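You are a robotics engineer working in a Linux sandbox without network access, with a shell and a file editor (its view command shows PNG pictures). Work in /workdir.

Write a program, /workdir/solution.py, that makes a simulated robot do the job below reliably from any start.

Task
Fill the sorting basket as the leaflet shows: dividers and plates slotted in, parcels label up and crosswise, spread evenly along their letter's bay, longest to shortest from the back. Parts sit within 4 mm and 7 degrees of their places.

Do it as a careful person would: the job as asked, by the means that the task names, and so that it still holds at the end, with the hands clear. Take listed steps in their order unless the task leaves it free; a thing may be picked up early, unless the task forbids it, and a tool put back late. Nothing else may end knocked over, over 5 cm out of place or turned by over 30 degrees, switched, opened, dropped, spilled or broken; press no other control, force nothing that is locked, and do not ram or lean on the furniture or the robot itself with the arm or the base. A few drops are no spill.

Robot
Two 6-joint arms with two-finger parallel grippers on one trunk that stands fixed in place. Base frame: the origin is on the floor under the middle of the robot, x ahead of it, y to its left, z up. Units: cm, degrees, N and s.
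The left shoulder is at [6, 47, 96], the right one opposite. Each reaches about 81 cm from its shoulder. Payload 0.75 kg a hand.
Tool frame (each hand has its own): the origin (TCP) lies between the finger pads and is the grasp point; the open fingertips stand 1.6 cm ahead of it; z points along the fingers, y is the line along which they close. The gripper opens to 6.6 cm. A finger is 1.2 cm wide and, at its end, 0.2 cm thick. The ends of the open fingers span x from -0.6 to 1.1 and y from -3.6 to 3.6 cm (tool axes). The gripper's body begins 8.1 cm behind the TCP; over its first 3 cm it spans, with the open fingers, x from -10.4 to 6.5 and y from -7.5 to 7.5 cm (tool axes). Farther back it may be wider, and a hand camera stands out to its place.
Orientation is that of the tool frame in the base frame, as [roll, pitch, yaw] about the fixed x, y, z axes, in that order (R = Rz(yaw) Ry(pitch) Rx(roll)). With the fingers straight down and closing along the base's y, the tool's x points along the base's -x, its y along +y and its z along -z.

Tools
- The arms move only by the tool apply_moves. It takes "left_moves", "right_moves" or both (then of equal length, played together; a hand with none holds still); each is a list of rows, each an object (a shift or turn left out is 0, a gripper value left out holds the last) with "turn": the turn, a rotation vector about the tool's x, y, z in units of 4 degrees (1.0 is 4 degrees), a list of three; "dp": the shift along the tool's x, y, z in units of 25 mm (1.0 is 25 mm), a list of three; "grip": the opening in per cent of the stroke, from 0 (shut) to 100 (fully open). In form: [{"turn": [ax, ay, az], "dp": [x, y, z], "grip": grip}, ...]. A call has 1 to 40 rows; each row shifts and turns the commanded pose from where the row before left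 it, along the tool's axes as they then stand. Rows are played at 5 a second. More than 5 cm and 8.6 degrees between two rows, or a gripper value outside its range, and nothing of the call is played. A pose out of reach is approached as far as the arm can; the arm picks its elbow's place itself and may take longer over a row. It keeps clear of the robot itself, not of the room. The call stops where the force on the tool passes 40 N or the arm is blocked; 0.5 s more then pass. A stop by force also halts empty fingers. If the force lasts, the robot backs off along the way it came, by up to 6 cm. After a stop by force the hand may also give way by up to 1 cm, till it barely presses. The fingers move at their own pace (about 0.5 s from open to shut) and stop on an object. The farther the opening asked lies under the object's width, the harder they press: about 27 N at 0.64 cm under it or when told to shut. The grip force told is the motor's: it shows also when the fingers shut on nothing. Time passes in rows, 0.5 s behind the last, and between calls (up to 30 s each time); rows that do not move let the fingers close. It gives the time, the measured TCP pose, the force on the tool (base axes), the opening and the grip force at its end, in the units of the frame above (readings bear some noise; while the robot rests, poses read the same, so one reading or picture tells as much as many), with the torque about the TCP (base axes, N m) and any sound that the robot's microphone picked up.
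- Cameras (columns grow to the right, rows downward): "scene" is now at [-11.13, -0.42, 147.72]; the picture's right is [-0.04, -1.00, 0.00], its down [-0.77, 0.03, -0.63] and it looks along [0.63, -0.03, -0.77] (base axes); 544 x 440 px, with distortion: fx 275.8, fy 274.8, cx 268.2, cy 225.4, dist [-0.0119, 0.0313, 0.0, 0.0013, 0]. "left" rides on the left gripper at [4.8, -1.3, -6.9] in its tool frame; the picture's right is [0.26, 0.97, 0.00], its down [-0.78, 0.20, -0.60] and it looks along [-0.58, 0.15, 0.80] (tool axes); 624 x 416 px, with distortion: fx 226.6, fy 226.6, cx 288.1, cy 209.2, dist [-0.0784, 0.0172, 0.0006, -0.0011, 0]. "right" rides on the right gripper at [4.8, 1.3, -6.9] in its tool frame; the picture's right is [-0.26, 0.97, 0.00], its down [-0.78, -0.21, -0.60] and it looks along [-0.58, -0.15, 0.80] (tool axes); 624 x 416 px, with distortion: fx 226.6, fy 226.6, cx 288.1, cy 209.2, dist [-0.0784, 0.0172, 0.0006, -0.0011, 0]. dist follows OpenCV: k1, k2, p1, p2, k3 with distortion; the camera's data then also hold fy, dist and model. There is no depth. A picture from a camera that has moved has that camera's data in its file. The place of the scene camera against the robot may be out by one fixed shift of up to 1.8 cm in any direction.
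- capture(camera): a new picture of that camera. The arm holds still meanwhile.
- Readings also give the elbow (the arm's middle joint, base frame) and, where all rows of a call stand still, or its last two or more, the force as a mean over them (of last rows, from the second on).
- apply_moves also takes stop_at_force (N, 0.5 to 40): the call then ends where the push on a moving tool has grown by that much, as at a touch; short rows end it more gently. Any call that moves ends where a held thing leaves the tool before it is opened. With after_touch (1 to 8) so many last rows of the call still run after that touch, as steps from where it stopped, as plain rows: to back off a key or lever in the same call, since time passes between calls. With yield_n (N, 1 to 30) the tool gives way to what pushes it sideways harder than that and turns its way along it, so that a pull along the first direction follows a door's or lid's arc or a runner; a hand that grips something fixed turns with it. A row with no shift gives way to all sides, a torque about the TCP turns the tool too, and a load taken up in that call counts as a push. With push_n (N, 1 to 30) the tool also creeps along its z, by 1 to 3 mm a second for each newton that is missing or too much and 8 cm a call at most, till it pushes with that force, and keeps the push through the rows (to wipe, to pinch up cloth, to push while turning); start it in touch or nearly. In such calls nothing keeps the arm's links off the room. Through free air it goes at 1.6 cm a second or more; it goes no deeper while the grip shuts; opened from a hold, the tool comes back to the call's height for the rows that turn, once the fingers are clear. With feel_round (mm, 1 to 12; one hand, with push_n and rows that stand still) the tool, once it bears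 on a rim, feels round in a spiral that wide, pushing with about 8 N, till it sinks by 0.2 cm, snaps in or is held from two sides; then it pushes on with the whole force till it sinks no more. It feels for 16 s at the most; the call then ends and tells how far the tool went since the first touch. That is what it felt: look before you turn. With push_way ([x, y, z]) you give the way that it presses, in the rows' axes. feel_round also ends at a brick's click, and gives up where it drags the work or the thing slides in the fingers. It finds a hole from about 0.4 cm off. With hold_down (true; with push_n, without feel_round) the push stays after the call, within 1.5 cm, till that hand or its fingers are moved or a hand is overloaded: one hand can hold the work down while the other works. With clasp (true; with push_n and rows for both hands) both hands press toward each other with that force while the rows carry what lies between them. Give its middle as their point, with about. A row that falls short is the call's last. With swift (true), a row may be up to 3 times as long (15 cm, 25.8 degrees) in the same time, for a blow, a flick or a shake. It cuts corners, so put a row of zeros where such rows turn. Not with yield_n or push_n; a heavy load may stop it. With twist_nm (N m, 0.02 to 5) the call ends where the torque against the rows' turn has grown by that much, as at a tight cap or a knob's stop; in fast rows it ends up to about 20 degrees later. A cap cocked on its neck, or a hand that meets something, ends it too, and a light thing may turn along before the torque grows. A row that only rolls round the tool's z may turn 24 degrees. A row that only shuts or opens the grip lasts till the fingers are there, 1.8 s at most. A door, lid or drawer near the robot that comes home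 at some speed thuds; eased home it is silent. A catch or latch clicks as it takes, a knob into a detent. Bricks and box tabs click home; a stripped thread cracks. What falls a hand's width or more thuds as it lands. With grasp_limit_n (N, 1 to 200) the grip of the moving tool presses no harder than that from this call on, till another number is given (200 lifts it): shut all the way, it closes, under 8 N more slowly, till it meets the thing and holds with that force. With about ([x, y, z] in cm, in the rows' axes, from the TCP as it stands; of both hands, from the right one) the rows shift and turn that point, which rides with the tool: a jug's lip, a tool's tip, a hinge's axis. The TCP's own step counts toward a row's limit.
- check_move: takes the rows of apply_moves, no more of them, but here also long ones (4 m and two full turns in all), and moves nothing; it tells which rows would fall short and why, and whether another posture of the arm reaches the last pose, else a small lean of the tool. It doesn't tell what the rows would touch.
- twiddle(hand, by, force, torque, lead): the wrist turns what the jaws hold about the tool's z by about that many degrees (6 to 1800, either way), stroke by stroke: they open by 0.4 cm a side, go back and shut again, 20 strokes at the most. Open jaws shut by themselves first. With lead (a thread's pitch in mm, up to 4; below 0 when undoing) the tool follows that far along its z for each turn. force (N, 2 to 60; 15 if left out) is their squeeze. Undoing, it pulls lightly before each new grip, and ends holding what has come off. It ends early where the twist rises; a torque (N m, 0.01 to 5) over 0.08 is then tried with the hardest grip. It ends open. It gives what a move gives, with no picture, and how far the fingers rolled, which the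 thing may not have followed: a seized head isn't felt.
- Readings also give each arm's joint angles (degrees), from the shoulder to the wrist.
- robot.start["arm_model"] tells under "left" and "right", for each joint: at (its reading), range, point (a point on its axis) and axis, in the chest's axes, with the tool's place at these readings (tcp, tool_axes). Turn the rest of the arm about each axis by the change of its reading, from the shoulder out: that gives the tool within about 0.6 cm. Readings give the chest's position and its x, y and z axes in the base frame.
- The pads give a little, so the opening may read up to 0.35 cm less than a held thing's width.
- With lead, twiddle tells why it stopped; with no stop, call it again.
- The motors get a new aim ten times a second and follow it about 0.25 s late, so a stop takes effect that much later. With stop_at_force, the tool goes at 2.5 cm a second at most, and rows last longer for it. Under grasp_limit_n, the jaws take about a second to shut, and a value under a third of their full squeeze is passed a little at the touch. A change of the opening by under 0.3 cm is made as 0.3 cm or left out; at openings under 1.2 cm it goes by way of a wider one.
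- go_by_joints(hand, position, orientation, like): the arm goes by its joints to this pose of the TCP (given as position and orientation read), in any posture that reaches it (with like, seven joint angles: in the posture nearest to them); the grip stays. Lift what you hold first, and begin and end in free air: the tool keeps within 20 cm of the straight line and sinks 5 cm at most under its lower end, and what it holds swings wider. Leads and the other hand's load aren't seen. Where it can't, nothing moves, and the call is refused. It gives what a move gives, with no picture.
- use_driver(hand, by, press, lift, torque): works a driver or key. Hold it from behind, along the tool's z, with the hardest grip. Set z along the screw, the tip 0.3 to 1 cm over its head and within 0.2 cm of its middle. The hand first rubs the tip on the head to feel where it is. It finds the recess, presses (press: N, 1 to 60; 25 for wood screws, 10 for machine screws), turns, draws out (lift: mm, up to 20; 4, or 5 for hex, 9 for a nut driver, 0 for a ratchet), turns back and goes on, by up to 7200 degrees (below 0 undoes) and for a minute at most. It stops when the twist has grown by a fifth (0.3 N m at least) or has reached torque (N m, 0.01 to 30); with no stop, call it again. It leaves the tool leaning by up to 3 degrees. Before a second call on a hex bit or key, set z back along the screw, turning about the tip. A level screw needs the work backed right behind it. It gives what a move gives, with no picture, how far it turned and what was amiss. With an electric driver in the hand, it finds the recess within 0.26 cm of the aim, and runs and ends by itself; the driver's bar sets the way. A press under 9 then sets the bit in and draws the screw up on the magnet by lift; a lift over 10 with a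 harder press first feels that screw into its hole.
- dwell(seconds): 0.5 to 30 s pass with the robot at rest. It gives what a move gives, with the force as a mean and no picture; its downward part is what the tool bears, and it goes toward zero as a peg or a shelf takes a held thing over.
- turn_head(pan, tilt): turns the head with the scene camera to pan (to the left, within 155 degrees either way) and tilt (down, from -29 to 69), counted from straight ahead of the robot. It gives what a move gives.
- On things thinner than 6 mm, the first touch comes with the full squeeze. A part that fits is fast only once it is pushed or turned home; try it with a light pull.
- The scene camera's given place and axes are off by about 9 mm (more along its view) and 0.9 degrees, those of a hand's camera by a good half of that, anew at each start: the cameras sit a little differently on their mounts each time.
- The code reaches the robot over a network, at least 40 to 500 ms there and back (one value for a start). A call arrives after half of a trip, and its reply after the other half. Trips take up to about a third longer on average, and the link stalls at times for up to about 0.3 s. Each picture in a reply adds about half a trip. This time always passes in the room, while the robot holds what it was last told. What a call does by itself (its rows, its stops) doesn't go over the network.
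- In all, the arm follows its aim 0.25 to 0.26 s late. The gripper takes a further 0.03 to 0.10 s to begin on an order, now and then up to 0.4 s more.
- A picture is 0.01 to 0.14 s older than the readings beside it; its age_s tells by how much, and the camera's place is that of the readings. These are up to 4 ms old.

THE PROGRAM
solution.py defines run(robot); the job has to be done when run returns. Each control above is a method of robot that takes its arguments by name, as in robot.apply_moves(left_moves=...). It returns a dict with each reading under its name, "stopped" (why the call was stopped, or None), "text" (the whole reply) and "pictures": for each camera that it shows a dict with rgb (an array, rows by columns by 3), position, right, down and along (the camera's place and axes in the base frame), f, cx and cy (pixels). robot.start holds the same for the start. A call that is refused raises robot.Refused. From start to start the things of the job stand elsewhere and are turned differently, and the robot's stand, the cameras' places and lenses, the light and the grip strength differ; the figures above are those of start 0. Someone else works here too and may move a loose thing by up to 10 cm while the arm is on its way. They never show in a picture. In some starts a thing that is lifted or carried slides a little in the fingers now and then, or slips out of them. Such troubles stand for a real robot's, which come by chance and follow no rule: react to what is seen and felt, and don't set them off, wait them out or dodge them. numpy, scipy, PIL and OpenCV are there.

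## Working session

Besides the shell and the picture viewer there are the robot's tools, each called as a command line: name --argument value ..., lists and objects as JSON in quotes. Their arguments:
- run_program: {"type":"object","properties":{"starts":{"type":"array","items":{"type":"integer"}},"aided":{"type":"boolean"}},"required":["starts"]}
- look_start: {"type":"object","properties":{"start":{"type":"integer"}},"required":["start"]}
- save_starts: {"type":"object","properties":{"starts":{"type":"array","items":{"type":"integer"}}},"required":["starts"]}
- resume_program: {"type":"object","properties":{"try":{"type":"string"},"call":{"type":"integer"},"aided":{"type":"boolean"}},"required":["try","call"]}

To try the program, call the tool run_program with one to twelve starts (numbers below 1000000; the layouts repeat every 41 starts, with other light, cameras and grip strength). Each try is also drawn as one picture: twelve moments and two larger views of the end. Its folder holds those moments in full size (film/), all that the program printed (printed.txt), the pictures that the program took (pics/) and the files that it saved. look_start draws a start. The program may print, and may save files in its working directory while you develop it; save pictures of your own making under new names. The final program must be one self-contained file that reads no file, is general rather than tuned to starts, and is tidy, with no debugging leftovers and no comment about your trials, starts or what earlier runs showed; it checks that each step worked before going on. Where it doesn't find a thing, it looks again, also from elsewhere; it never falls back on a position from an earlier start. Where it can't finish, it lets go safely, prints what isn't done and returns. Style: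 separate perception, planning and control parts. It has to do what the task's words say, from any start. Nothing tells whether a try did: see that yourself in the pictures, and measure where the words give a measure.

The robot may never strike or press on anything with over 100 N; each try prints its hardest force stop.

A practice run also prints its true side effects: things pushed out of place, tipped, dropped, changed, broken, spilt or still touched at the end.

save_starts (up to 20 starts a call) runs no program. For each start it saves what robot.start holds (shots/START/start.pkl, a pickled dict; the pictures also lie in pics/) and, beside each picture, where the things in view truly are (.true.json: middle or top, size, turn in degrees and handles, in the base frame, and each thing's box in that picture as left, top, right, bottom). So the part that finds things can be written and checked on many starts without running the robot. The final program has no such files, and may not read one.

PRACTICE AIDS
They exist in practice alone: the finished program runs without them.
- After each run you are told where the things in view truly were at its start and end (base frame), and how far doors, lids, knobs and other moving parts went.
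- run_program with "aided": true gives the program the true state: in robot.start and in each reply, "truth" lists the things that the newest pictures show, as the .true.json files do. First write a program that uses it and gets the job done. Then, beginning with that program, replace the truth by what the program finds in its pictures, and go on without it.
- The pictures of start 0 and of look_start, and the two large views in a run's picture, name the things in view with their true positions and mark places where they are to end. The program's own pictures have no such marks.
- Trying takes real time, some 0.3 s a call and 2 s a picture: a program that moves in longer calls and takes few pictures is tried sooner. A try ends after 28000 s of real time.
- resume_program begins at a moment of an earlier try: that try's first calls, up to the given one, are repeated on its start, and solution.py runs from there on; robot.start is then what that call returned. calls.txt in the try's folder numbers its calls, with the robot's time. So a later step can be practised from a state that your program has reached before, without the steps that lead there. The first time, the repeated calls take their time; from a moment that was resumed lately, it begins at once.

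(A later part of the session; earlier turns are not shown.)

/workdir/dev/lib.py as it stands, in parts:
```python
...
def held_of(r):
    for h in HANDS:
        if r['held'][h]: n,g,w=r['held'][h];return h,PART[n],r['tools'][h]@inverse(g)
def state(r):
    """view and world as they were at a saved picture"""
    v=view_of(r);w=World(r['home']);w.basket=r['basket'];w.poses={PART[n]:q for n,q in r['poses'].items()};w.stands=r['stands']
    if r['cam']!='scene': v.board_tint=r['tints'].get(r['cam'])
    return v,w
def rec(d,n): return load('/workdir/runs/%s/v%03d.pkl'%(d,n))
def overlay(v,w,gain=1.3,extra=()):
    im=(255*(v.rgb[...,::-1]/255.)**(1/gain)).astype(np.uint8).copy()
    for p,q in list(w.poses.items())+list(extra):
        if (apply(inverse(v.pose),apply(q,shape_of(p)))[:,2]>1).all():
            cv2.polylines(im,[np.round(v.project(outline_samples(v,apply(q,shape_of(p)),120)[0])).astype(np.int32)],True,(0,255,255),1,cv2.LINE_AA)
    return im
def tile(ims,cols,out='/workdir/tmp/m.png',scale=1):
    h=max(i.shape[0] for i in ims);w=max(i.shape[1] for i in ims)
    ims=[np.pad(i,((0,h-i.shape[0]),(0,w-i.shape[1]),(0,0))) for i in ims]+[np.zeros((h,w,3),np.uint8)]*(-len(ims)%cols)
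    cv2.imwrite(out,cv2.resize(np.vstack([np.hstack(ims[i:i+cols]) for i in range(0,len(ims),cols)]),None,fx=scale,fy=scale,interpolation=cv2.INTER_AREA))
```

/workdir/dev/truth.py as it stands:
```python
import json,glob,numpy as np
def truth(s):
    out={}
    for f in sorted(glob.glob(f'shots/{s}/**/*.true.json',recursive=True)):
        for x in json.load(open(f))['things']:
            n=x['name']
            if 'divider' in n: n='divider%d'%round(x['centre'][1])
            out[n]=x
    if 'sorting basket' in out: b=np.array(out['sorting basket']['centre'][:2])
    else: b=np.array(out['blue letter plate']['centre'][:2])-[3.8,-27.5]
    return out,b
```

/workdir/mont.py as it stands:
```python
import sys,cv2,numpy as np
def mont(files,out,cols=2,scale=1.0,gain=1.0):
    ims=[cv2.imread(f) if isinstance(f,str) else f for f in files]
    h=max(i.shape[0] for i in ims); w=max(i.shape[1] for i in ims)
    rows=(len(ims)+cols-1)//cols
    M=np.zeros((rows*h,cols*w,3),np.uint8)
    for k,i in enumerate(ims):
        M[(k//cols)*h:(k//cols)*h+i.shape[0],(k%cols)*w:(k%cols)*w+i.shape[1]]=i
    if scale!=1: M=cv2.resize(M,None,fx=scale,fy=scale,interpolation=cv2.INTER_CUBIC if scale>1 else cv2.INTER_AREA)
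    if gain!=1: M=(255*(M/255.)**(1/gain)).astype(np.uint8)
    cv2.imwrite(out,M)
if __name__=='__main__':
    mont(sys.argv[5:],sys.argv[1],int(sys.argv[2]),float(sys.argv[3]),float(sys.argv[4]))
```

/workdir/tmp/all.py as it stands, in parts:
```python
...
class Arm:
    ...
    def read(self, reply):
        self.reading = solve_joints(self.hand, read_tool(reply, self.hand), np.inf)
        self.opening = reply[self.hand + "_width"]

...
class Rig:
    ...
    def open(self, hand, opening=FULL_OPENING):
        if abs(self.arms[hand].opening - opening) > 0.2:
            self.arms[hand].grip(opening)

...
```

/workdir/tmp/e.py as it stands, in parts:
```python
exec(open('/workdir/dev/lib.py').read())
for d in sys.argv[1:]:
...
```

```bash
cd /workdir
for s in 10 15 26; do echo == $s; awk '/^plate A/{f=1} /^thick/{exit} f' runs/018_start$s/log.txt | head -62 | cut -c1-190; done
```

```text
== 10
plate A t=898 real 804 call 365 v129
 pick right axis y pad [1.  0.  1.7] lean 30 tip 0 at [ 60.87 -20.59  78.55]
  v129 confirm moved 0.06 0 truth-est [-0.03  0.08 -0.05] yaw -0 tilt 0 (est tilt 0)
 pass handover to left at [ 37.  -6. 101.]
  v130 grip unseen truth-est [-0.21 -0.11 -0.15] yaw -0 tilt 0 (est tilt 0)
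  v131 offer moved 0.18 0 truth-est [-0.09  0.02 -0.13] yaw -0 tilt 0 (est tilt 0)
 put left axis y pad [-0.91  0.    0.75] lean 40 tip 0 at [59.11 16.31 89.8 ]
  v132 grip moved 0.05 0 truth-est [ 0.01  0.18 -0.05] yaw 0 tilt 1 (est tilt 1)
    basket [-0.19 -0.05  0.06] [-12.43  -2.19] 0.28
  v133 grip moved 0.03 0 truth-est [-0.01  0.14 -0.02] yaw -0 tilt 0 (est tilt 0)
    basket unseen [-12.43  -2.19] 0.28
  seated [ 0.09  0.12  0.22  0.42 -0.27 -0.  ]
    basket [0.01 0.22 0.81] [-12.43  -1.97] 1.08
  v134 RESULT plate A +0 [-0.  0.  0.  0.] truth-est [ 0.33 -0.39  0.  ] yaw -1 tilt 0 (est tilt 0)
plate C t=961 real 878 call 402 v135
slide to [-14.93  -4.25] t=961 real 880 call 402 v135
    basket [ 0.02 -0.12 -0.76] [-12.4   -2.09] 0.32
    basket [ 0.09 -0.   -0.07] [-12.31  -2.09] 0.25
    both [ 0.05 -0.1  -0.31] at [-13.94  -3.56   0.74] lead [[0.1, -0.3, -0.1], [-0.6, -0.4, -0.6]] [1.43, 1.41]
    both [-0.01  0.01  0.07] at [-14.54  -4.07   0.2 ] lead [[-0.1, -0.2, -0.1], [-0.7, -0.3, -0.6]] [1.43, 1.43]
    both [-0.03 -0.02 -0.01] at [-14.75  -4.21  -0.12] lead [[-0.2, 0.0, -0.1], [-0.9, -0.2, -0.6]] [1.43, 1.43]
    both [ 0.04 -0.    0.  ] at [-14.85  -4.25  -0.44] lead [[-0.4, 0.1, -0.0], [-0.8, -0.0, -0.6]] [1.43, 1.41]
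  RELOCATE t=1003 real 931 call 434 v145
 pick right axis x pad [0.  0.  1.5] lean 30 tip 0 at [ 65.41 -20.45  78.55]
  v147 confirm moved 0.08 2 truth-est [-0.03  0.03 -0.05] yaw 1 tilt 0 (est tilt 0)
 put right axis x pad [ 0.   -0.14  1.42] lean 30 tip 0 at [56.86 -8.58 89.8 ]
  v148 grip moved 0.15 1 truth-est [-0.06 -0.02  0.01] yaw 1 tilt 1 (est tilt 1)
    basket unseen [-14.83  -4.51] -0.44
  v149 grip moved 0.06 2 truth-est [-0.08  0.03  0.06] yaw 0 tilt 1 (est tilt 1)
    basket unseen [-14.83  -4.51] -0.44
  seated [ 0.05  0.08 -0.11  0.54  0.18 -0.49]
    basket unseen [-14.83  -4.51] -0.44
  v151 RESULT plate C +1 [0. 0. 0. 0.] truth-est [-0.    0.04  0.  ] yaw 1 tilt 0 (est tilt 0)
plate B t=1061 real 992 call 470 v152
slide to [-16.93  -4.28] t=1061 real 994 call 470 v152
    basket [-0.09  0.06  0.08] [-14.85  -4.49] -0.54
    basket [ 0.12  0.03 -0.11] [-14.73  -4.47] -0.65
    both [ 0.25 -0.17 -0.58] at [-15.56  -4.2   -0.35] lead [[-0.7, 0.2, -0.2], [-0.6, -0.1, -0.2]] [1.47, 1.47]
    both [0.1  0.02 0.11] at [-16.56  -3.92   0.12] lead [[-0.6, 0.2, -0.1], [-0.5, -0.2, -0.1]] [1.47, 1.47]
    both [-0.02 -0.02 -0.02] at [-16.9   -3.92   0.2 ] lead [[-0.5, 0.1, -0.1], [-0.5, -0.2, -0.1]] [1.47, 1.47]
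  RELOCATE t=1101 real 1045 call 498 v160
 pick right axis x pad [-0.   0.   1.5] lean 60 tip 0 at [ 69.97 -20.38  78.56]
  v162 confirm moved 0.54 4 truth-est [ 0.38  0.02 -0.05] yaw -4 tilt 0 (est tilt 0)
 pick right axis x pad [-0.   0.   1.5] lean 60 tip 0 at [ 69.42 -20.34  78.55]
  v163 confirm moved 0.13 2 truth-est [ 0.5   0.05 -0.04] yaw -6 tilt 0 (est tilt 0)
 put right axis x pad [ 0.   -0.06  1.44] lean 60 tip 0 at [54.69  3.05 89.8 ]
  v164 grip moved 0.23 2 truth-est [ 0.02 -0.07  0.01] yaw -6 tilt 0 (est tilt 2)
    basket unseen [-16.9   -4.23] 0.21
  v165 grip moved 0.11 1 truth-est [-0.02 -0.01  0.1 ] yaw -6 tilt 3 (est tilt 1)
    basket unseen [-16.9   -4.23] 0.21
  peck failed [ 0.02 -0.19  1.5   0.25  0.03 -0.02]
  peck failed [-0.12 -0.11  1.53  0.28  0.19  0.23]
  peck failed [-0.03 -0.09  1.54  0.    0.05  0.28]
  peck failed [-0.06 -0.04  1.49  0.19  0.04  0.38]
  peck failed [ 0.14 -0.08  1.53  0.07 -0.06  0.11]
  peck failed [-0.19  0.02  1.5   0.22 -0.07  0.33]
  peck failed [-0.14 -0.08  1.52  0.03 -0.05  0.71]
  peck failed [ 0.11  0.13  1.5   0.03 -0.32  0.4 ]
  peck failed [ 0.01  0.16  1.5   0.04 -0.33  0.21]
  seated [-0.1  -0.45 -0.25 -0.05 -0.36  0.66]
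    basket unseen [-16.9   -4.23] 0.21
  v168 RESULT plate B +2 None 
== 15
plate A t=314 real 319 call 155 v49
 pick right axis y pad [0.  0.  1.3] lean 50 tip 0 at [ 55.13 -41.6   78.56]
  v49 confirm moved 0.06 0 truth-est [-0.04  0.01 -0.06] yaw 0 tilt 0 (est tilt 0)
 put right axis y pad [0.06 0.   1.3 ] lean 49 tip 0 at [55.32 -0.84 89.8 ]
  v50 grip moved 0.17 1 truth-est [ 0.05 -0.15 -0.05] yaw -1 tilt 0 (est tilt 1)
    basket unseen [-10.85   2.01] 0.11
  v51 grip moved 0.11 0 truth-est [ 0.02 -0.22 -0.08] yaw 0 tilt 0 (est tilt 1)
    basket unseen [-10.85   2.01] 0.11
  peck failed [-0.01  0.05  1.61 -0.08  0.18 -0.14]
  peck failed [-0.01  0.03  1.49 -0.12  0.2  -0.33]
  peck failed [ 0.13 -0.02  1.41 -0.22  0.41 -0.41]
  peck failed [-0.   -0.06  1.38  0.06 -0.05  0.15]
  peck failed [-0.22  0.05  1.21 -0.34  0.35 -0.42]
  peck failed [ 0.01 -0.12  1.85  0.12  0.56 -0.3 ]
  peck failed [ 0.02  0.34  1.88  0.13  0.44 -0.12]
  peck failed [-0.2  -0.16  1.86 -0.42  0.88 -0.64]
  peck failed [ 0.34  0.07  1.27 -0.26 -0.1  -0.25]
  peck failed [ 0.09 -0.2   1.88  0.08  0.45 -0.1 ]
  peck failed [-0.29  0.33  1.87 -0.09  0.5  -0.27]
  peck failed [-0.15 -0.33  1.85 -0.08  0.81 -0.35]
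  peck failed [ 0.11  0.43  1.87 -0.02  0.27 -0.21]
  peck failed [ 0.43  0.01  1.53  0.25  0.32 -0.37]
  EXC Trouble('the plate A does not go in')
  TROUBLE t=407 real 452 call 224 v52 NoneType: None

  RELOCATE t=410 real 457 call 226 v52
    basket [0.07 0.16 0.04] [-10.78   2.17] 0.14
 put right axis y pad [0.26 0.15 1.22] lean 48 tip 0 at [55.38 -0.67 89.8 ]
  v54 grip moved 0.07 1 truth-est [-0.04 -0.55  0.05] yaw -0 tilt 16 (est tilt 1)
    basket unseen [-10.78   2.17] 0.14
  v55 grip moved 0.09 1 truth-est [-0.12 -0.56 -0.02] yaw -0 tilt 16 (est tilt 1)
    basket unseen [-10.78   2.17] 0.14
  peck failed [-0.02  0.15  1.65  0.09  0.34 -0.25]
  peck failed [ 0.06  0.12  1.5  -0.31  0.1  -0.31]
  peck failed [ 0.14  0.12  1.24  0.12 -0.09  0.  ]
  peck failed [-0.05 -0.1   1.98 -0.31  0.5  -0.12]
  peck failed [ 0.05 -0.08  1.96  0.01  0.64 -0.15]
  peck failed [-0.24  0.1   1.97 -0.36  0.82 -0.19]
  peck failed [ 0.13 -0.18  1.99  0.29  0.59  0.  ]
  peck failed [-0.25 -0.14  1.97  0.28  0.32 -0.09]
  peck failed [ 0.35  0.11  1.56  0.21  0.19 -0.03]
  peck failed [-0.21  0.26  1.28 -0.33  0.18  0.21]
  peck failed [-0.14 -0.27  1.98  0.13  0.63  0.01]
  peck failed [ 0.13 -0.12  1.97  0.33  0.48  0.  ]
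  peck failed [-0.08  0.45  1.96  0.26  0.49  0.01]
  peck failed [ 0.25 -0.27  1.98  0.04  0.21  0.19]
  EXC Trouble('the plate A does not go in')
  TROUBLE t=534 real 640 call 325 v56 NoneType: None

  RELOCATE t=537 real 645 call 327 v56
    basket [ 0.07  0.2  -0.03] [-10.72   2.37] 0.11
 put right axis y pad [0.31 0.06 1.09] lean 50 tip 0 at [55.46 -0.48 89.8 ]
  v58 grip moved 0.09 1 truth-est [-0.04 -0.5   0.06] yaw -1 tilt 18 (est tilt 1)
    basket unseen [-10.72   2.37] 0.11
  v59 grip moved 0.07 1 truth-est [-0.14 -0.6  -0.07] yaw -0 tilt 17 (est tilt 1)
    basket unseen [-10.72   2.37] 0.11
  peck failed [ 0.08  0.36  2.07  0.08  0.53 -0.54]
  peck failed [ 0.11  0.23  1.84  0.26  0.07 -0.14]
  peck failed [ 0.22  0.22  1.35 -0.05  0.14 -0.49]
  peck failed [ 0.19  0.22  1.45  0.26 -0.02 -0.38]
  peck failed [-0.09  0.11  2.05 -0.36  0.91 -0.48]
  peck failed [-0.01  0.13  2.07  0.44  0.75 -0.24]
== 26
plate A t=360 real 355 call 160 v49
 pick right axis y pad [1.  0.  1.7] lean 30 tip 0 at [ 54.68 -31.18  78.55]
  v49 confirm moved 0.06 0 truth-est [-0.04 -0.04 -0.05] yaw 0 tilt 0 (est tilt 0)
 pass handover to left at [ 33.14   0.   101.  ]
  v50 grip moved 0.06 0 truth-est [-0.03  0.05  0.16] yaw 0 tilt 0 (est tilt 0)
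  v51 offer unseen truth-est [-0.03  0.05  0.16] yaw 0 tilt 0 (est tilt 0)
 put left axis y pad [-1.07  0.    0.65] lean 40 tip 0 at [55.17  8.29 89.8 ]
  v52 grip moved 0.12 0 truth-est [0.04 0.04 0.12] yaw 0 tilt 0 (est tilt 0)
    basket unseen [-10.55   0.78] -0.19
  v53 grip moved 0.04 0 truth-est [-0.05  0.09 -0.03] yaw 0 tilt 2 (est tilt 0)
    basket unseen [-10.55   0.78] -0.19
  seated [ 0.11  0.    0.16  0.06 -0.34  0.07]
    basket unseen [-10.55   0.78] -0.19
  v55 RESULT plate A +1 [0. 0. 0. 0.] truth-est [ 0.15 -0.05  0.  ] yaw -0 tilt 0 (est tilt 0)
plate C t=423 real 432 call 198 v56
 pick right axis y pad [0.  0.  1.3] lean 20 tip 0 at [ 59.15 -31.13  78.56]
  v56 confirm moved 0.05 1 truth-est [-0.01 -0.05 -0.06] yaw -0 tilt 0 (est tilt 0)
 put right axis y pad [0.11 0.   1.37] lean 20 tip 0 at [ 55.21 -13.94  89.8 ]
  v57 grip unseen truth-est [-0.01 -0.04  0.04] yaw -0 tilt 0 (est tilt 0)
  v58 grip unseen truth-est [-0.01 -0.08  0.02] yaw -0 tilt 0 (est tilt 0)
  seated [-0.04  0.19  0.25  0.61  0.31 -0.2 ]
  v59 RESULT plate C +0 [0. 0. 0. 0.] truth-est [ 0.06 -0.05  0.  ] yaw -0 tilt 0 (est tilt 0)
plate B t=466 real 480 call 229 v60
 pick right axis x pad [0.  0.  1.5] lean 40 tip 0 at [ 63.76 -31.12  78.55]
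  v60 confirm moved 0.08 0 truth-est [-0.06 -0.01 -0.05] yaw -0 tilt 0 (est tilt 0)
 put right axis x pad [0.   0.11 1.56] lean 40 tip 0 at [55.18 -2.73 89.8 ]
  v61 grip moved 0.22 5 truth-est [-0.26 -0.05  0.13] yaw -0 tilt 4 (est tilt 5)
 put right axis x pad [0.   0.03 1.55] lean 35 tip 0 at [ 63.68 -31.1   78.55]
  v62 grip moved 0.03 0 truth-est [-0.28 -0.03  0.12] yaw 1 tilt 7 (est tilt 1)
  v63 grip moved 0.01 0 truth-est [-0.26 -0.01  0.17] yaw 1 tilt 7 (est tilt 0)
  peck failed [ 0.09 -0.14  1.18 -0.15 -0.01 -0.19]
  seated [-0.07  0.03 -0.23 -0.47 -0.06  0.16]
  v65 RESULT plate B +1 [ 28.76   8.87 -11.25   2.49] truth-est [-0.66  0.22 -1.35] yaw -1 tilt 90 (est tilt 0)
 pick right axis x pad [0.  0.  1.5] lean 40 tip 0 at [ 64.28 -31.43  78.55]
  v66 confirm moved 0.69 1 truth-est [-1.27 -0.11 -1.35] yaw -0 tilt 90 (est tilt 0)
 pick right axis x pad [0.  0.  1.5] lean 40 tip 0 at [ 64.88 -31.1   78.55]
  v67 confirm moved 0.27 0 truth-est [-1.51 -0.24 -1.35] yaw 0 tilt 90 (est tilt 0)
  MISS 4.0 0.0
  EXC Trouble('the fingers missed the plate B')
  TROUBLE t=537 real 558 call 271 v68 NoneType: None

  RELOCATE t=538 real 559 call 272 v68
  SEARCH plate B [ 65.12 -30.98  78.55] t=550 real 568 call 276 v70
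  SEARCHED False False t=878 real 835 call 405 v131
  EXC Traceback (most recent call last):
  File "solution.py", line 2805, in wrapped
    try: action(*a)
         ~~~~~~^^^^
  File "solution.py", line 2559, in step
    raise NoWay(f"the {part.name} is not to be found")
<run_path>.NoWay: the plate B is not to be found
```

```bash
cd /workdir && cat src/44_parts.py
```

```text
# ======================================================================================================================
# Perception: finding parts by their labels and by their shapes
# ======================================================================================================================

ON_LEVEL = (0.6, 0.6, 0.03, 0.3, 0.3, 10.0)  # the doubt about a part that rests on a known level
AT_A_SLANT = (0.6, 0.6, 0.15, 10.0, 10.0, 10.0)
LABEL_MATCH = 0.86  # the least score of a label that is recognised


@dataclass(eq=False)
class Zone:
    """Views of what lies round a centre."""
    views: list
    centre: np.ndarray
    radius: float

    def has(self, pose, margin=0.0):
        return np.linalg.norm(pose[:2, 3] - self.centre[:2]) < self.radius + margin


def sheet(half, cell):
    """The points of a level picture that is centred on the origin."""
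    x, y = np.meshgrid(*[np.arange(-round(size / cell), round(size / cell) + 1) * cell for size in half])
    return np.dstack([x, y, np.zeros_like(x)])


def scan(picture, cell, template, yaws, noise, most):
    """Where a turned template best correlates with a level picture, as scores with poses in the picture's frame."""
    middle, found = (np.array(picture.shape[::-1]) - 1) / 2, []
    kernel = (template - template.mean()) / template.std() / template.size
    for yaw in yaws:
        turned = cv2.warpAffine(picture, cv2.getRotationMatrix2D(tuple(middle), float(yaw), 1), picture.shape[::-1])
        spread = cv2.blur(turned ** 2, template.shape[::-1]) - cv2.blur(turned, template.shape[::-1]) ** 2
        scores = cv2.filter2D(turned, -1, kernel) / np.sqrt(spread.clip(0) + noise ** 2)
        peaks = np.argwhere((scores == cv2.dilate(scores, np.ones((7, 7)))) & (scores > 0.25))
        peaks = peaks[(abs(peaks[:, ::-1] - middle) <= middle - np.array(template.shape[::-1]) // 2).all(axis=1)]
        for peak in peaks[np.argsort(-scores[tuple(peaks.T)])[:most]]:
            found.append((scores[tuple(peak)], yaw, (peak[::-1] - middle) * cell))
    best = []
    for score, yaw, place in sorted(found, key=lambda item: -item[0]):
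        pose = turn("z", yaw) @ shift(*place)
        if all(np.linalg.norm((pose - kept)[:3, 3]) > 2.0 for _, kept in best):
            best.append((score, pose))
            if len(best) == most:
                break
    return best


@functools.cache
def label_pattern(parcel, blur, cell):
    """Points on the top of a parcel in and round its label, and how bright they look through a blur."""
    half, fine = label_half(parcel), 0.02
    on_paper = apply(turn("z", -parcel.label_skew), sheet(half + 1.5, fine))
    canvas = (abs(on_paper[..., :2]) <= half).all(axis=-1).astype(np.float32)
    middle, scale = (np.array(canvas.shape[::-1]) - 1) / 2, parcel.letter_height / fine
    strokes = [np.round(np.array(stroke) * scale + middle).astype(np.int32) for stroke in LETTERS[parcel.letter]]
    cv2.polylines(canvas, strokes, False, 0, round(0.11 * scale))
    points = sheet(half + [0.55, 0.2], cell)
    values = sample(cv2.GaussianBlur(canvas, (0, 0), blur / fine), points[..., :2] / fine + middle)
    return points + [0, 0, parcel.size[2] / 2], values


@functools.lru_cache(maxsize=200)
def paleness(view, sigma):
    """Brightness in which paper stands out from all that is coloured."""
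    return cv2.GaussianBlur(np.sqrt(view.rgb.min(axis=-1).astype(np.float32)), (0, 0), sigma)


def pixel_size(view, pose):
    return np.linalg.norm(pose[:3, 3] - view.pose[:3, 3]) / view.focal[0]


def spot_labels(view, parcel, pose, radius, yaws, most=1):
    """Scores and poses of the parcel, shifted and turned in the plane of its label, at which its label seems to be."""
    cell = 0.18
    points, values = label_pattern(parcel, 0.16, cell)
    pixels = view.project(apply(pose, sheet([radius + 3.6] * 2, cell) + [0, 0, parcel.size[2] / 2]))
    picture = sample(paleness(view, round(max(0.12 / pixel_size(view, pose), 0.5), 1)), pixels)
    return [(score, pose @ at) for score, at in scan(picture, cell, values, yaws, 0.3, most)]


def detail(pictures, seen, sigma=5.0):
    """What is left of a stack of pictures without shade and gloss, at the pixels that are seen."""
    def nearby(values):
        return ndimage.gaussian_filter(values * seen, (0, sigma, sigma), mode="constant", truncate=2.5)

    share = nearby(np.ones_like(pictures[:1])) + 1e-6
    fine = pictures - nearby(pictures) / share
    energy = nearby(fine ** 2) / share
    fine = (fine / np.sqrt(energy + 0.3 * energy[:, seen].mean(axis=1)[:, None, None] + 1e-6))[:, seen]
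    return (fine - fine.mean(axis=1, keepdims=True)) / (fine.std(axis=1, keepdims=True) + 1e-6)


def fit_label(view, parcel, pose, doubt, frame=np.eye(4)):
    """Moves a parcel until its label matches the view."""
    size, fit = pixel_size(view, pose), Fit(pose, 0.0, 0.0)

    def misfit(poses, blur):
        points, values = label_pattern(parcel, round(float(np.hypot(blur, size)), 2), 0.1)
        pixels = view.project(apply(poses[:, None], points))
        seen = sample(view.free, pixels[0]) > 0.99
        fit.score, fit.seen = 0.0, seen.mean()
        if fit.seen < 0.4:
            return np.zeros((len(poses), 0)), np.zeros(0)
        found, values = detail(sample(paleness(view, round(blur / size, 1)), pixels), seen), detail(values[None], seen)
        fit.score = np.mean(found[0] * values[0])
        return (found - values) / 0.6, np.full(seen.sum(), 0.1)

    fit.pose = refine(misfit, pose, doubt, frame, (0.2, 0.2, 0.14, 0.14, 0.1, 0.1, 0.1))[0]
    return fit


@functools.lru_cache(maxsize=30)
def tints(view):
    """How green, how warm and how bright each pixel is. The first two do not change with shade."""
    red, green, blue = cv2.split(np.log(smoothed(view, 1.2) + 4))
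    return np.dstack([green - (red + blue) / 2, red - blue, (red + green + blue) / 3])


def board_tint(views, world):
    """The tint of the bare board beside the basket."""
    x, y = grid(np.arange(-16, 17), np.r_[-42:-23, 24:43])
    values = []
    for view in views:
        pixels = view.project(apply(world.board, np.column_stack([x, y, np.zeros(len(x))])))
        columns, rows = np.round(pixels[sample(view.free, pixels) > 0.99]).astype(int).T
        values.append(tints(view)[rows, columns])
    values = np.vstack(values)
    tint = np.median(values, axis=0)
    for _ in range(3):
        tint = np.median(values[(abs(values - tint) < [0.025, 0.06, 1.0]).all(axis=1)], axis=0)
    return tint


def ramp(values, zero, one):
    return np.clip((values - zero) / (one - zero), 0, 1)


def likeness(view, part):
    """About 1 where a pixel has the part's colour, and 0 elsewhere."""
    green, warm, bright = cv2.split(tints(view) - view.board_tint)
    if part.kind == "plate":
        colour = {"A": ramp(warm, -0.13, -0.37), "B": ramp(green - 0.4 * warm.clip(0), 0.06, 0.22),
                  "C": ramp(warm, 0.6, 0.95) * ramp(green, 0.0, 0.15)}[part.letter]
        return cv2.morphologyEx(colour, cv2.MORPH_CLOSE, np.ones((7, 7)))
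    grey = ramp(warm, 0.36, 0.2) * ramp(warm, -0.35, -0.2) * ramp(green, -0.22, -0.12)
    not_board = ramp(green - 0.15 * warm.clip(0) + 0.02 * bright.clip(-0.8, 0), -0.006, -0.034)
    return grey * (np.maximum(not_board, ramp(bright, 0.3, 0.55)) if part.kind == "divider" else not_board)


def spot_shapes(zone, part, lie, world, most):
    """Poses in a zone at which something of the part's colour has its footprint, for one way in which it may lie."""
    cell, extent, middle = 0.3, abs(lie[:3, :3]) @ part.size, shift(*zone.centre[:2])
    places = apply(middle, sheet([zone.radius + extent[:2].max() / 2 + 1] * 2, cell))
    places[..., 2] = world.ground(places)
    levels = places + np.multiply.outer([0.35 * extent[2], extent[2] - 0.1], [[[0, 0, 1]]])
    filled, looks = 0.0, 0.05
    for view in zone.views:
        pixels = view.project(levels)
        nearness = 25 / np.linalg.norm(places - view.pose[:3, 3], axis=-1)
        weight = sample(view.free, pixels).min(axis=0) * nearness ** 4
        filled, looks = filled + weight * sample(likeness(view, part), pixels).min(axis=0), looks + weight
    footprint = (abs(sheet(extent[:2] / 2 + 1.2, cell)[..., :2]) < extent[:2] / 2 + 0.05).all(axis=-1)
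    picture, template = (cv2.GaussianBlur(np.float32(each), (0, 0), 1.0)
                         for each in (filled / looks * world.on_table(places), footprint))
    spots = scan(picture, cell, template, np.arange(0, 180, min(12, 60 / extent[0])), 0.06, most)
    poses = [middle @ pose for score, pose in spots if score > 0.45]
    return [shift(z=world.ground(pose[:3, 3]) + extent[2] / 2) @ pose @ lie for pose in poses]


def fit_shape(views, part, pose, relief):
    """Moves a part at rest until its outline matches the views in which most of it shows."""
    foot = pose[2, 3] - abs(pose[2, :3]) @ part.size / 2
    slotted = part.kind != "parcel" and abs(pose[2, 2]) > 0.7
    level = foot + (2.1 if slotted else 0.7)
    outline = apply(pose, box_edges(-part.size / 2, part.size / 2, 1.0))
    shows = [sample(view.free, view.project(outline)).mean() / pixel_size(view, pose) for view in views]
    views = [views[k].down_to(level, relief) for k in np.argsort(shows)[::-1][:3] if shows[k] >= 0.5 * max(shows)]
    return fit_outline(views, [likeness(view, part) for view in views], shape_of(part), pose, ON_LEVEL,
                       reaches=(0.9, 0.6, 0.45, 0.45, 0.45), count=120 if part.kind == "divider" else 60,
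                       lowest=level if slotted else 0.0)


def fit_level_label(view, parcel, pose, doubt=ON_LEVEL, loose=AT_A_SLANT, frame=np.eye(4)):
    """Fits a label within the doubt, unless the looser doubt lets it tilt and so explains it clearly better."""
    level = fit_label(view, parcel, pose, doubt, frame)
    if not 0.35 < level.score < 0.93:
        return level
    tilted = fit_label(view, parcel, level.pose, loose, frame)
    return tilted if tilted.score > level.score + 0.035 else level


def find_labelled(zone, parcels, world):
    """The poses of those parcels whose labels show in a zone. Level ones are picked out first."""
    spots, found = [], {}
    for parcel, view in itertools.product(parcels, zone.views):
        level = shift(*zone.centre[:2], BOARD_TOP + parcel.size[2] / 2)
        for score, pose in spot_labels(view, parcel, level, zone.radius, range(0, 360, 15), most=3):
            ray = pose[:3, 3] - view.pose[:3, 3]
            pose = shift(*(ray / ray[2] * (world.ground(pose[:3, 3]) - BOARD_TOP))) @ pose
            if score > 0.68 and world.on_table(pose[:3, 3]) and world.is_free(pose[:3, 3], without=parcels):
                spots += [(parcel, view, each) for each in pose @ FLIPS[:2]]

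    def is_open(parcel, view, pose):
        labels = [view.project(apply(at, [(0, 0, each.size[2] / 2)]))[0] for each, at in [(parcel, pose), *found.items()]]
        return parcel not in found and all(np.hypot(*(labels[0] - taken)) * pixel_size(view, pose) > 2.0
                                           for taken in labels[1:])

    for doubt, least in ((ON_LEVEL, LABEL_MATCH + 0.03), (AT_A_SLANT, LABEL_MATCH)):
        fits = [(parcel, view, fit_label(view, parcel, pose, doubt)) for parcel, view, pose in spots
                if is_open(parcel, view, pose)]
        options = [(fit.score - 0.1 * (1 - fit.seen) - 0.3 * pixel_size(view, fit.pose), parcel, view, fit.pose)
                   for parcel, view, fit in fits if fit.score > least and fit.seen > 0.6]
        for _, parcel, view, pose in sorted(options, key=lambda option: -option[0]):
            if is_open(parcel, view, pose):
                found[parcel] = pose
    return found


def shape_options(zone, parts, world):
    """Where in a zone these parts may lie, judged by their outlines: each as a merit, a part and a pose."""
    relief, options = Relief(world), []
    bare = Zone([view.down_to(BASKET_FLOOR + 0.6, relief) for view in zone.views], zone.centre, zone.radius)
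    for part in parts:
        is_parcel = part.kind == "parcel"
        lies = [turn("x", 180), turn("x", 90), turn("y", 90)] if is_parcel else [np.eye(4), turn("x", 90)]
        for rank, lie in enumerate(lies):
            for pose in spot_shapes(bare, part, lie, world, most=3):
                fit = fit_shape(zone.views, part, pose, relief)
                if fit.score > (0.4 if is_parcel else 0.5) and fit.seen > 0.4 and world.is_free(fit.pose[:3, 3]):
                    options.append((fit.score + 0.2 * fit.seen - 0.1 * min(rank, 1), part, fit.pose))
    return options


def find_parts(zones, parts, world):
    """Enters those of the parts that show in the zones in the world: by their labels, then by their outlines."""
    for zone in zones:
        nearby = [parcel for parcel in PARCELS if (zone.has(world.poses[parcel], 5.0) if parcel in world.poses
                                                   else parcel in parts)]
        world.poses.update(find_labelled(zone, nearby, world))
    for kind in (PLATES, DIVIDERS, PARCELS):
        options = {}
        while missing := [part for part in kind if part in parts and part not in world.poses]:
            options.update({zone: shape_options(zone, missing, world) for zone in zones if zone not in options})
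            ranked = [(*option, zone) for zone in zones for option in options[zone] if option[1] in missing]
            if not ranked:
                break
            _, part, pose, zone = max(ranked, key=lambda option: option[0])
            world.poses[part] = pose if part.kind == "parcel" else turned_like(pose, world.target(part))
            del options[zone]


def refit_resting(view, part, world):
    """The pose of a part that lies about where it is expected, or None if the view does not show it there."""
    pose = world.poses[part]
    if part.kind != "parcel" or pose[2, 2] < 0.7:
        fit = fit_shape([view], part, pose, Relief(world, without=part))
        return fit.pose if fit.score > 0.4 and fit.seen > 0.15 else None
    view = view.down_to(pose[2, 3] + part.size[2] / 2, Relief(world, without=part))
    for start in [pose] + [spot for _, spot in spot_labels(view, part, pose, 1.5, range(-20, 21, 10))]:
        fit = fit_level_label(view, part, start)
        if fit.score > LABEL_MATCH and fit.seen > 0.55:
            return fit.pose
    return None


def refit_held(view, part, pose, tool):
    """The pose of a held part that may have slid in the fingers, or None if the view does not tell."""
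    doubt, loose = (0.5, 0.25, 0.5, 0.3, 0.3, 1.0), np.array([0.5, 0.25, 0.5, 1.0, 10.0, 1.0])
    if part.kind == "divider":
        return None
    if part.kind == "plate":
        fit = fit_outline([view], [likeness(view, part)], shape_of(part), pose, 0.4 * loose, frame=tool)
        return fit.pose if fit.score > 0.6 and fit.seen > 0.25 else None
    if np.allclose(view.tool, tool):
        view = view.unmasked()
    facing, best = [each for each in pose @ FLIPS if faces(each, view)], Fit(None, LABEL_MATCH, 1.0)
    for sunk in (None, 0.0, 0.8, 1.6):
        starts = facing if sunk is None else [
            spot for each in facing
            for _, spot in spot_labels(view, part, each @ shift(z=-sunk), 1.5, range(-20, 21, 10))]
        for fit in (fit_level_label(view, part, start, doubt, loose, tool) for start in starts):
            fit.score += 0.005 * fit.pose[:3, 0] @ pose[:3, 0]
            if fit.seen > 0.55 and fit.score > best.score:
                best = fit
        if best.score > LABEL_MATCH + 0.04:
            break
    return best.pose


def faces(pose, view):
    """Whether the top of a part is turned toward a camera."""
    return pose[:3, 2] @ unit((view.pose - pose)[:3, 3]) > 0.35
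```

```bash
cd /workdir && cat > tmp/v.py <<'E'
exec(open('/workdir/dev/lib.py').read())
ims=[]
for a in sys.argv[1:]:
    d,n=a.split(':');r=rec(d,int(n));v,w=state(r);h=held_of(r) if any(r['held'].values()) else None
    im=overlay(v,w,1.6,[(h[1],h[2])] if h else []);cv2.putText(im,a,(5,15),0,.5,(0,0,255),1);ims.append(im)
tile(ims,2 if len(ims)<5 else 3)
E
python3 tmp/v.py 018_start15:51 018_start15:55 018_start10:165 018_start26:63 018_start10:163 018_start10:133
```

```text
(no output)
```

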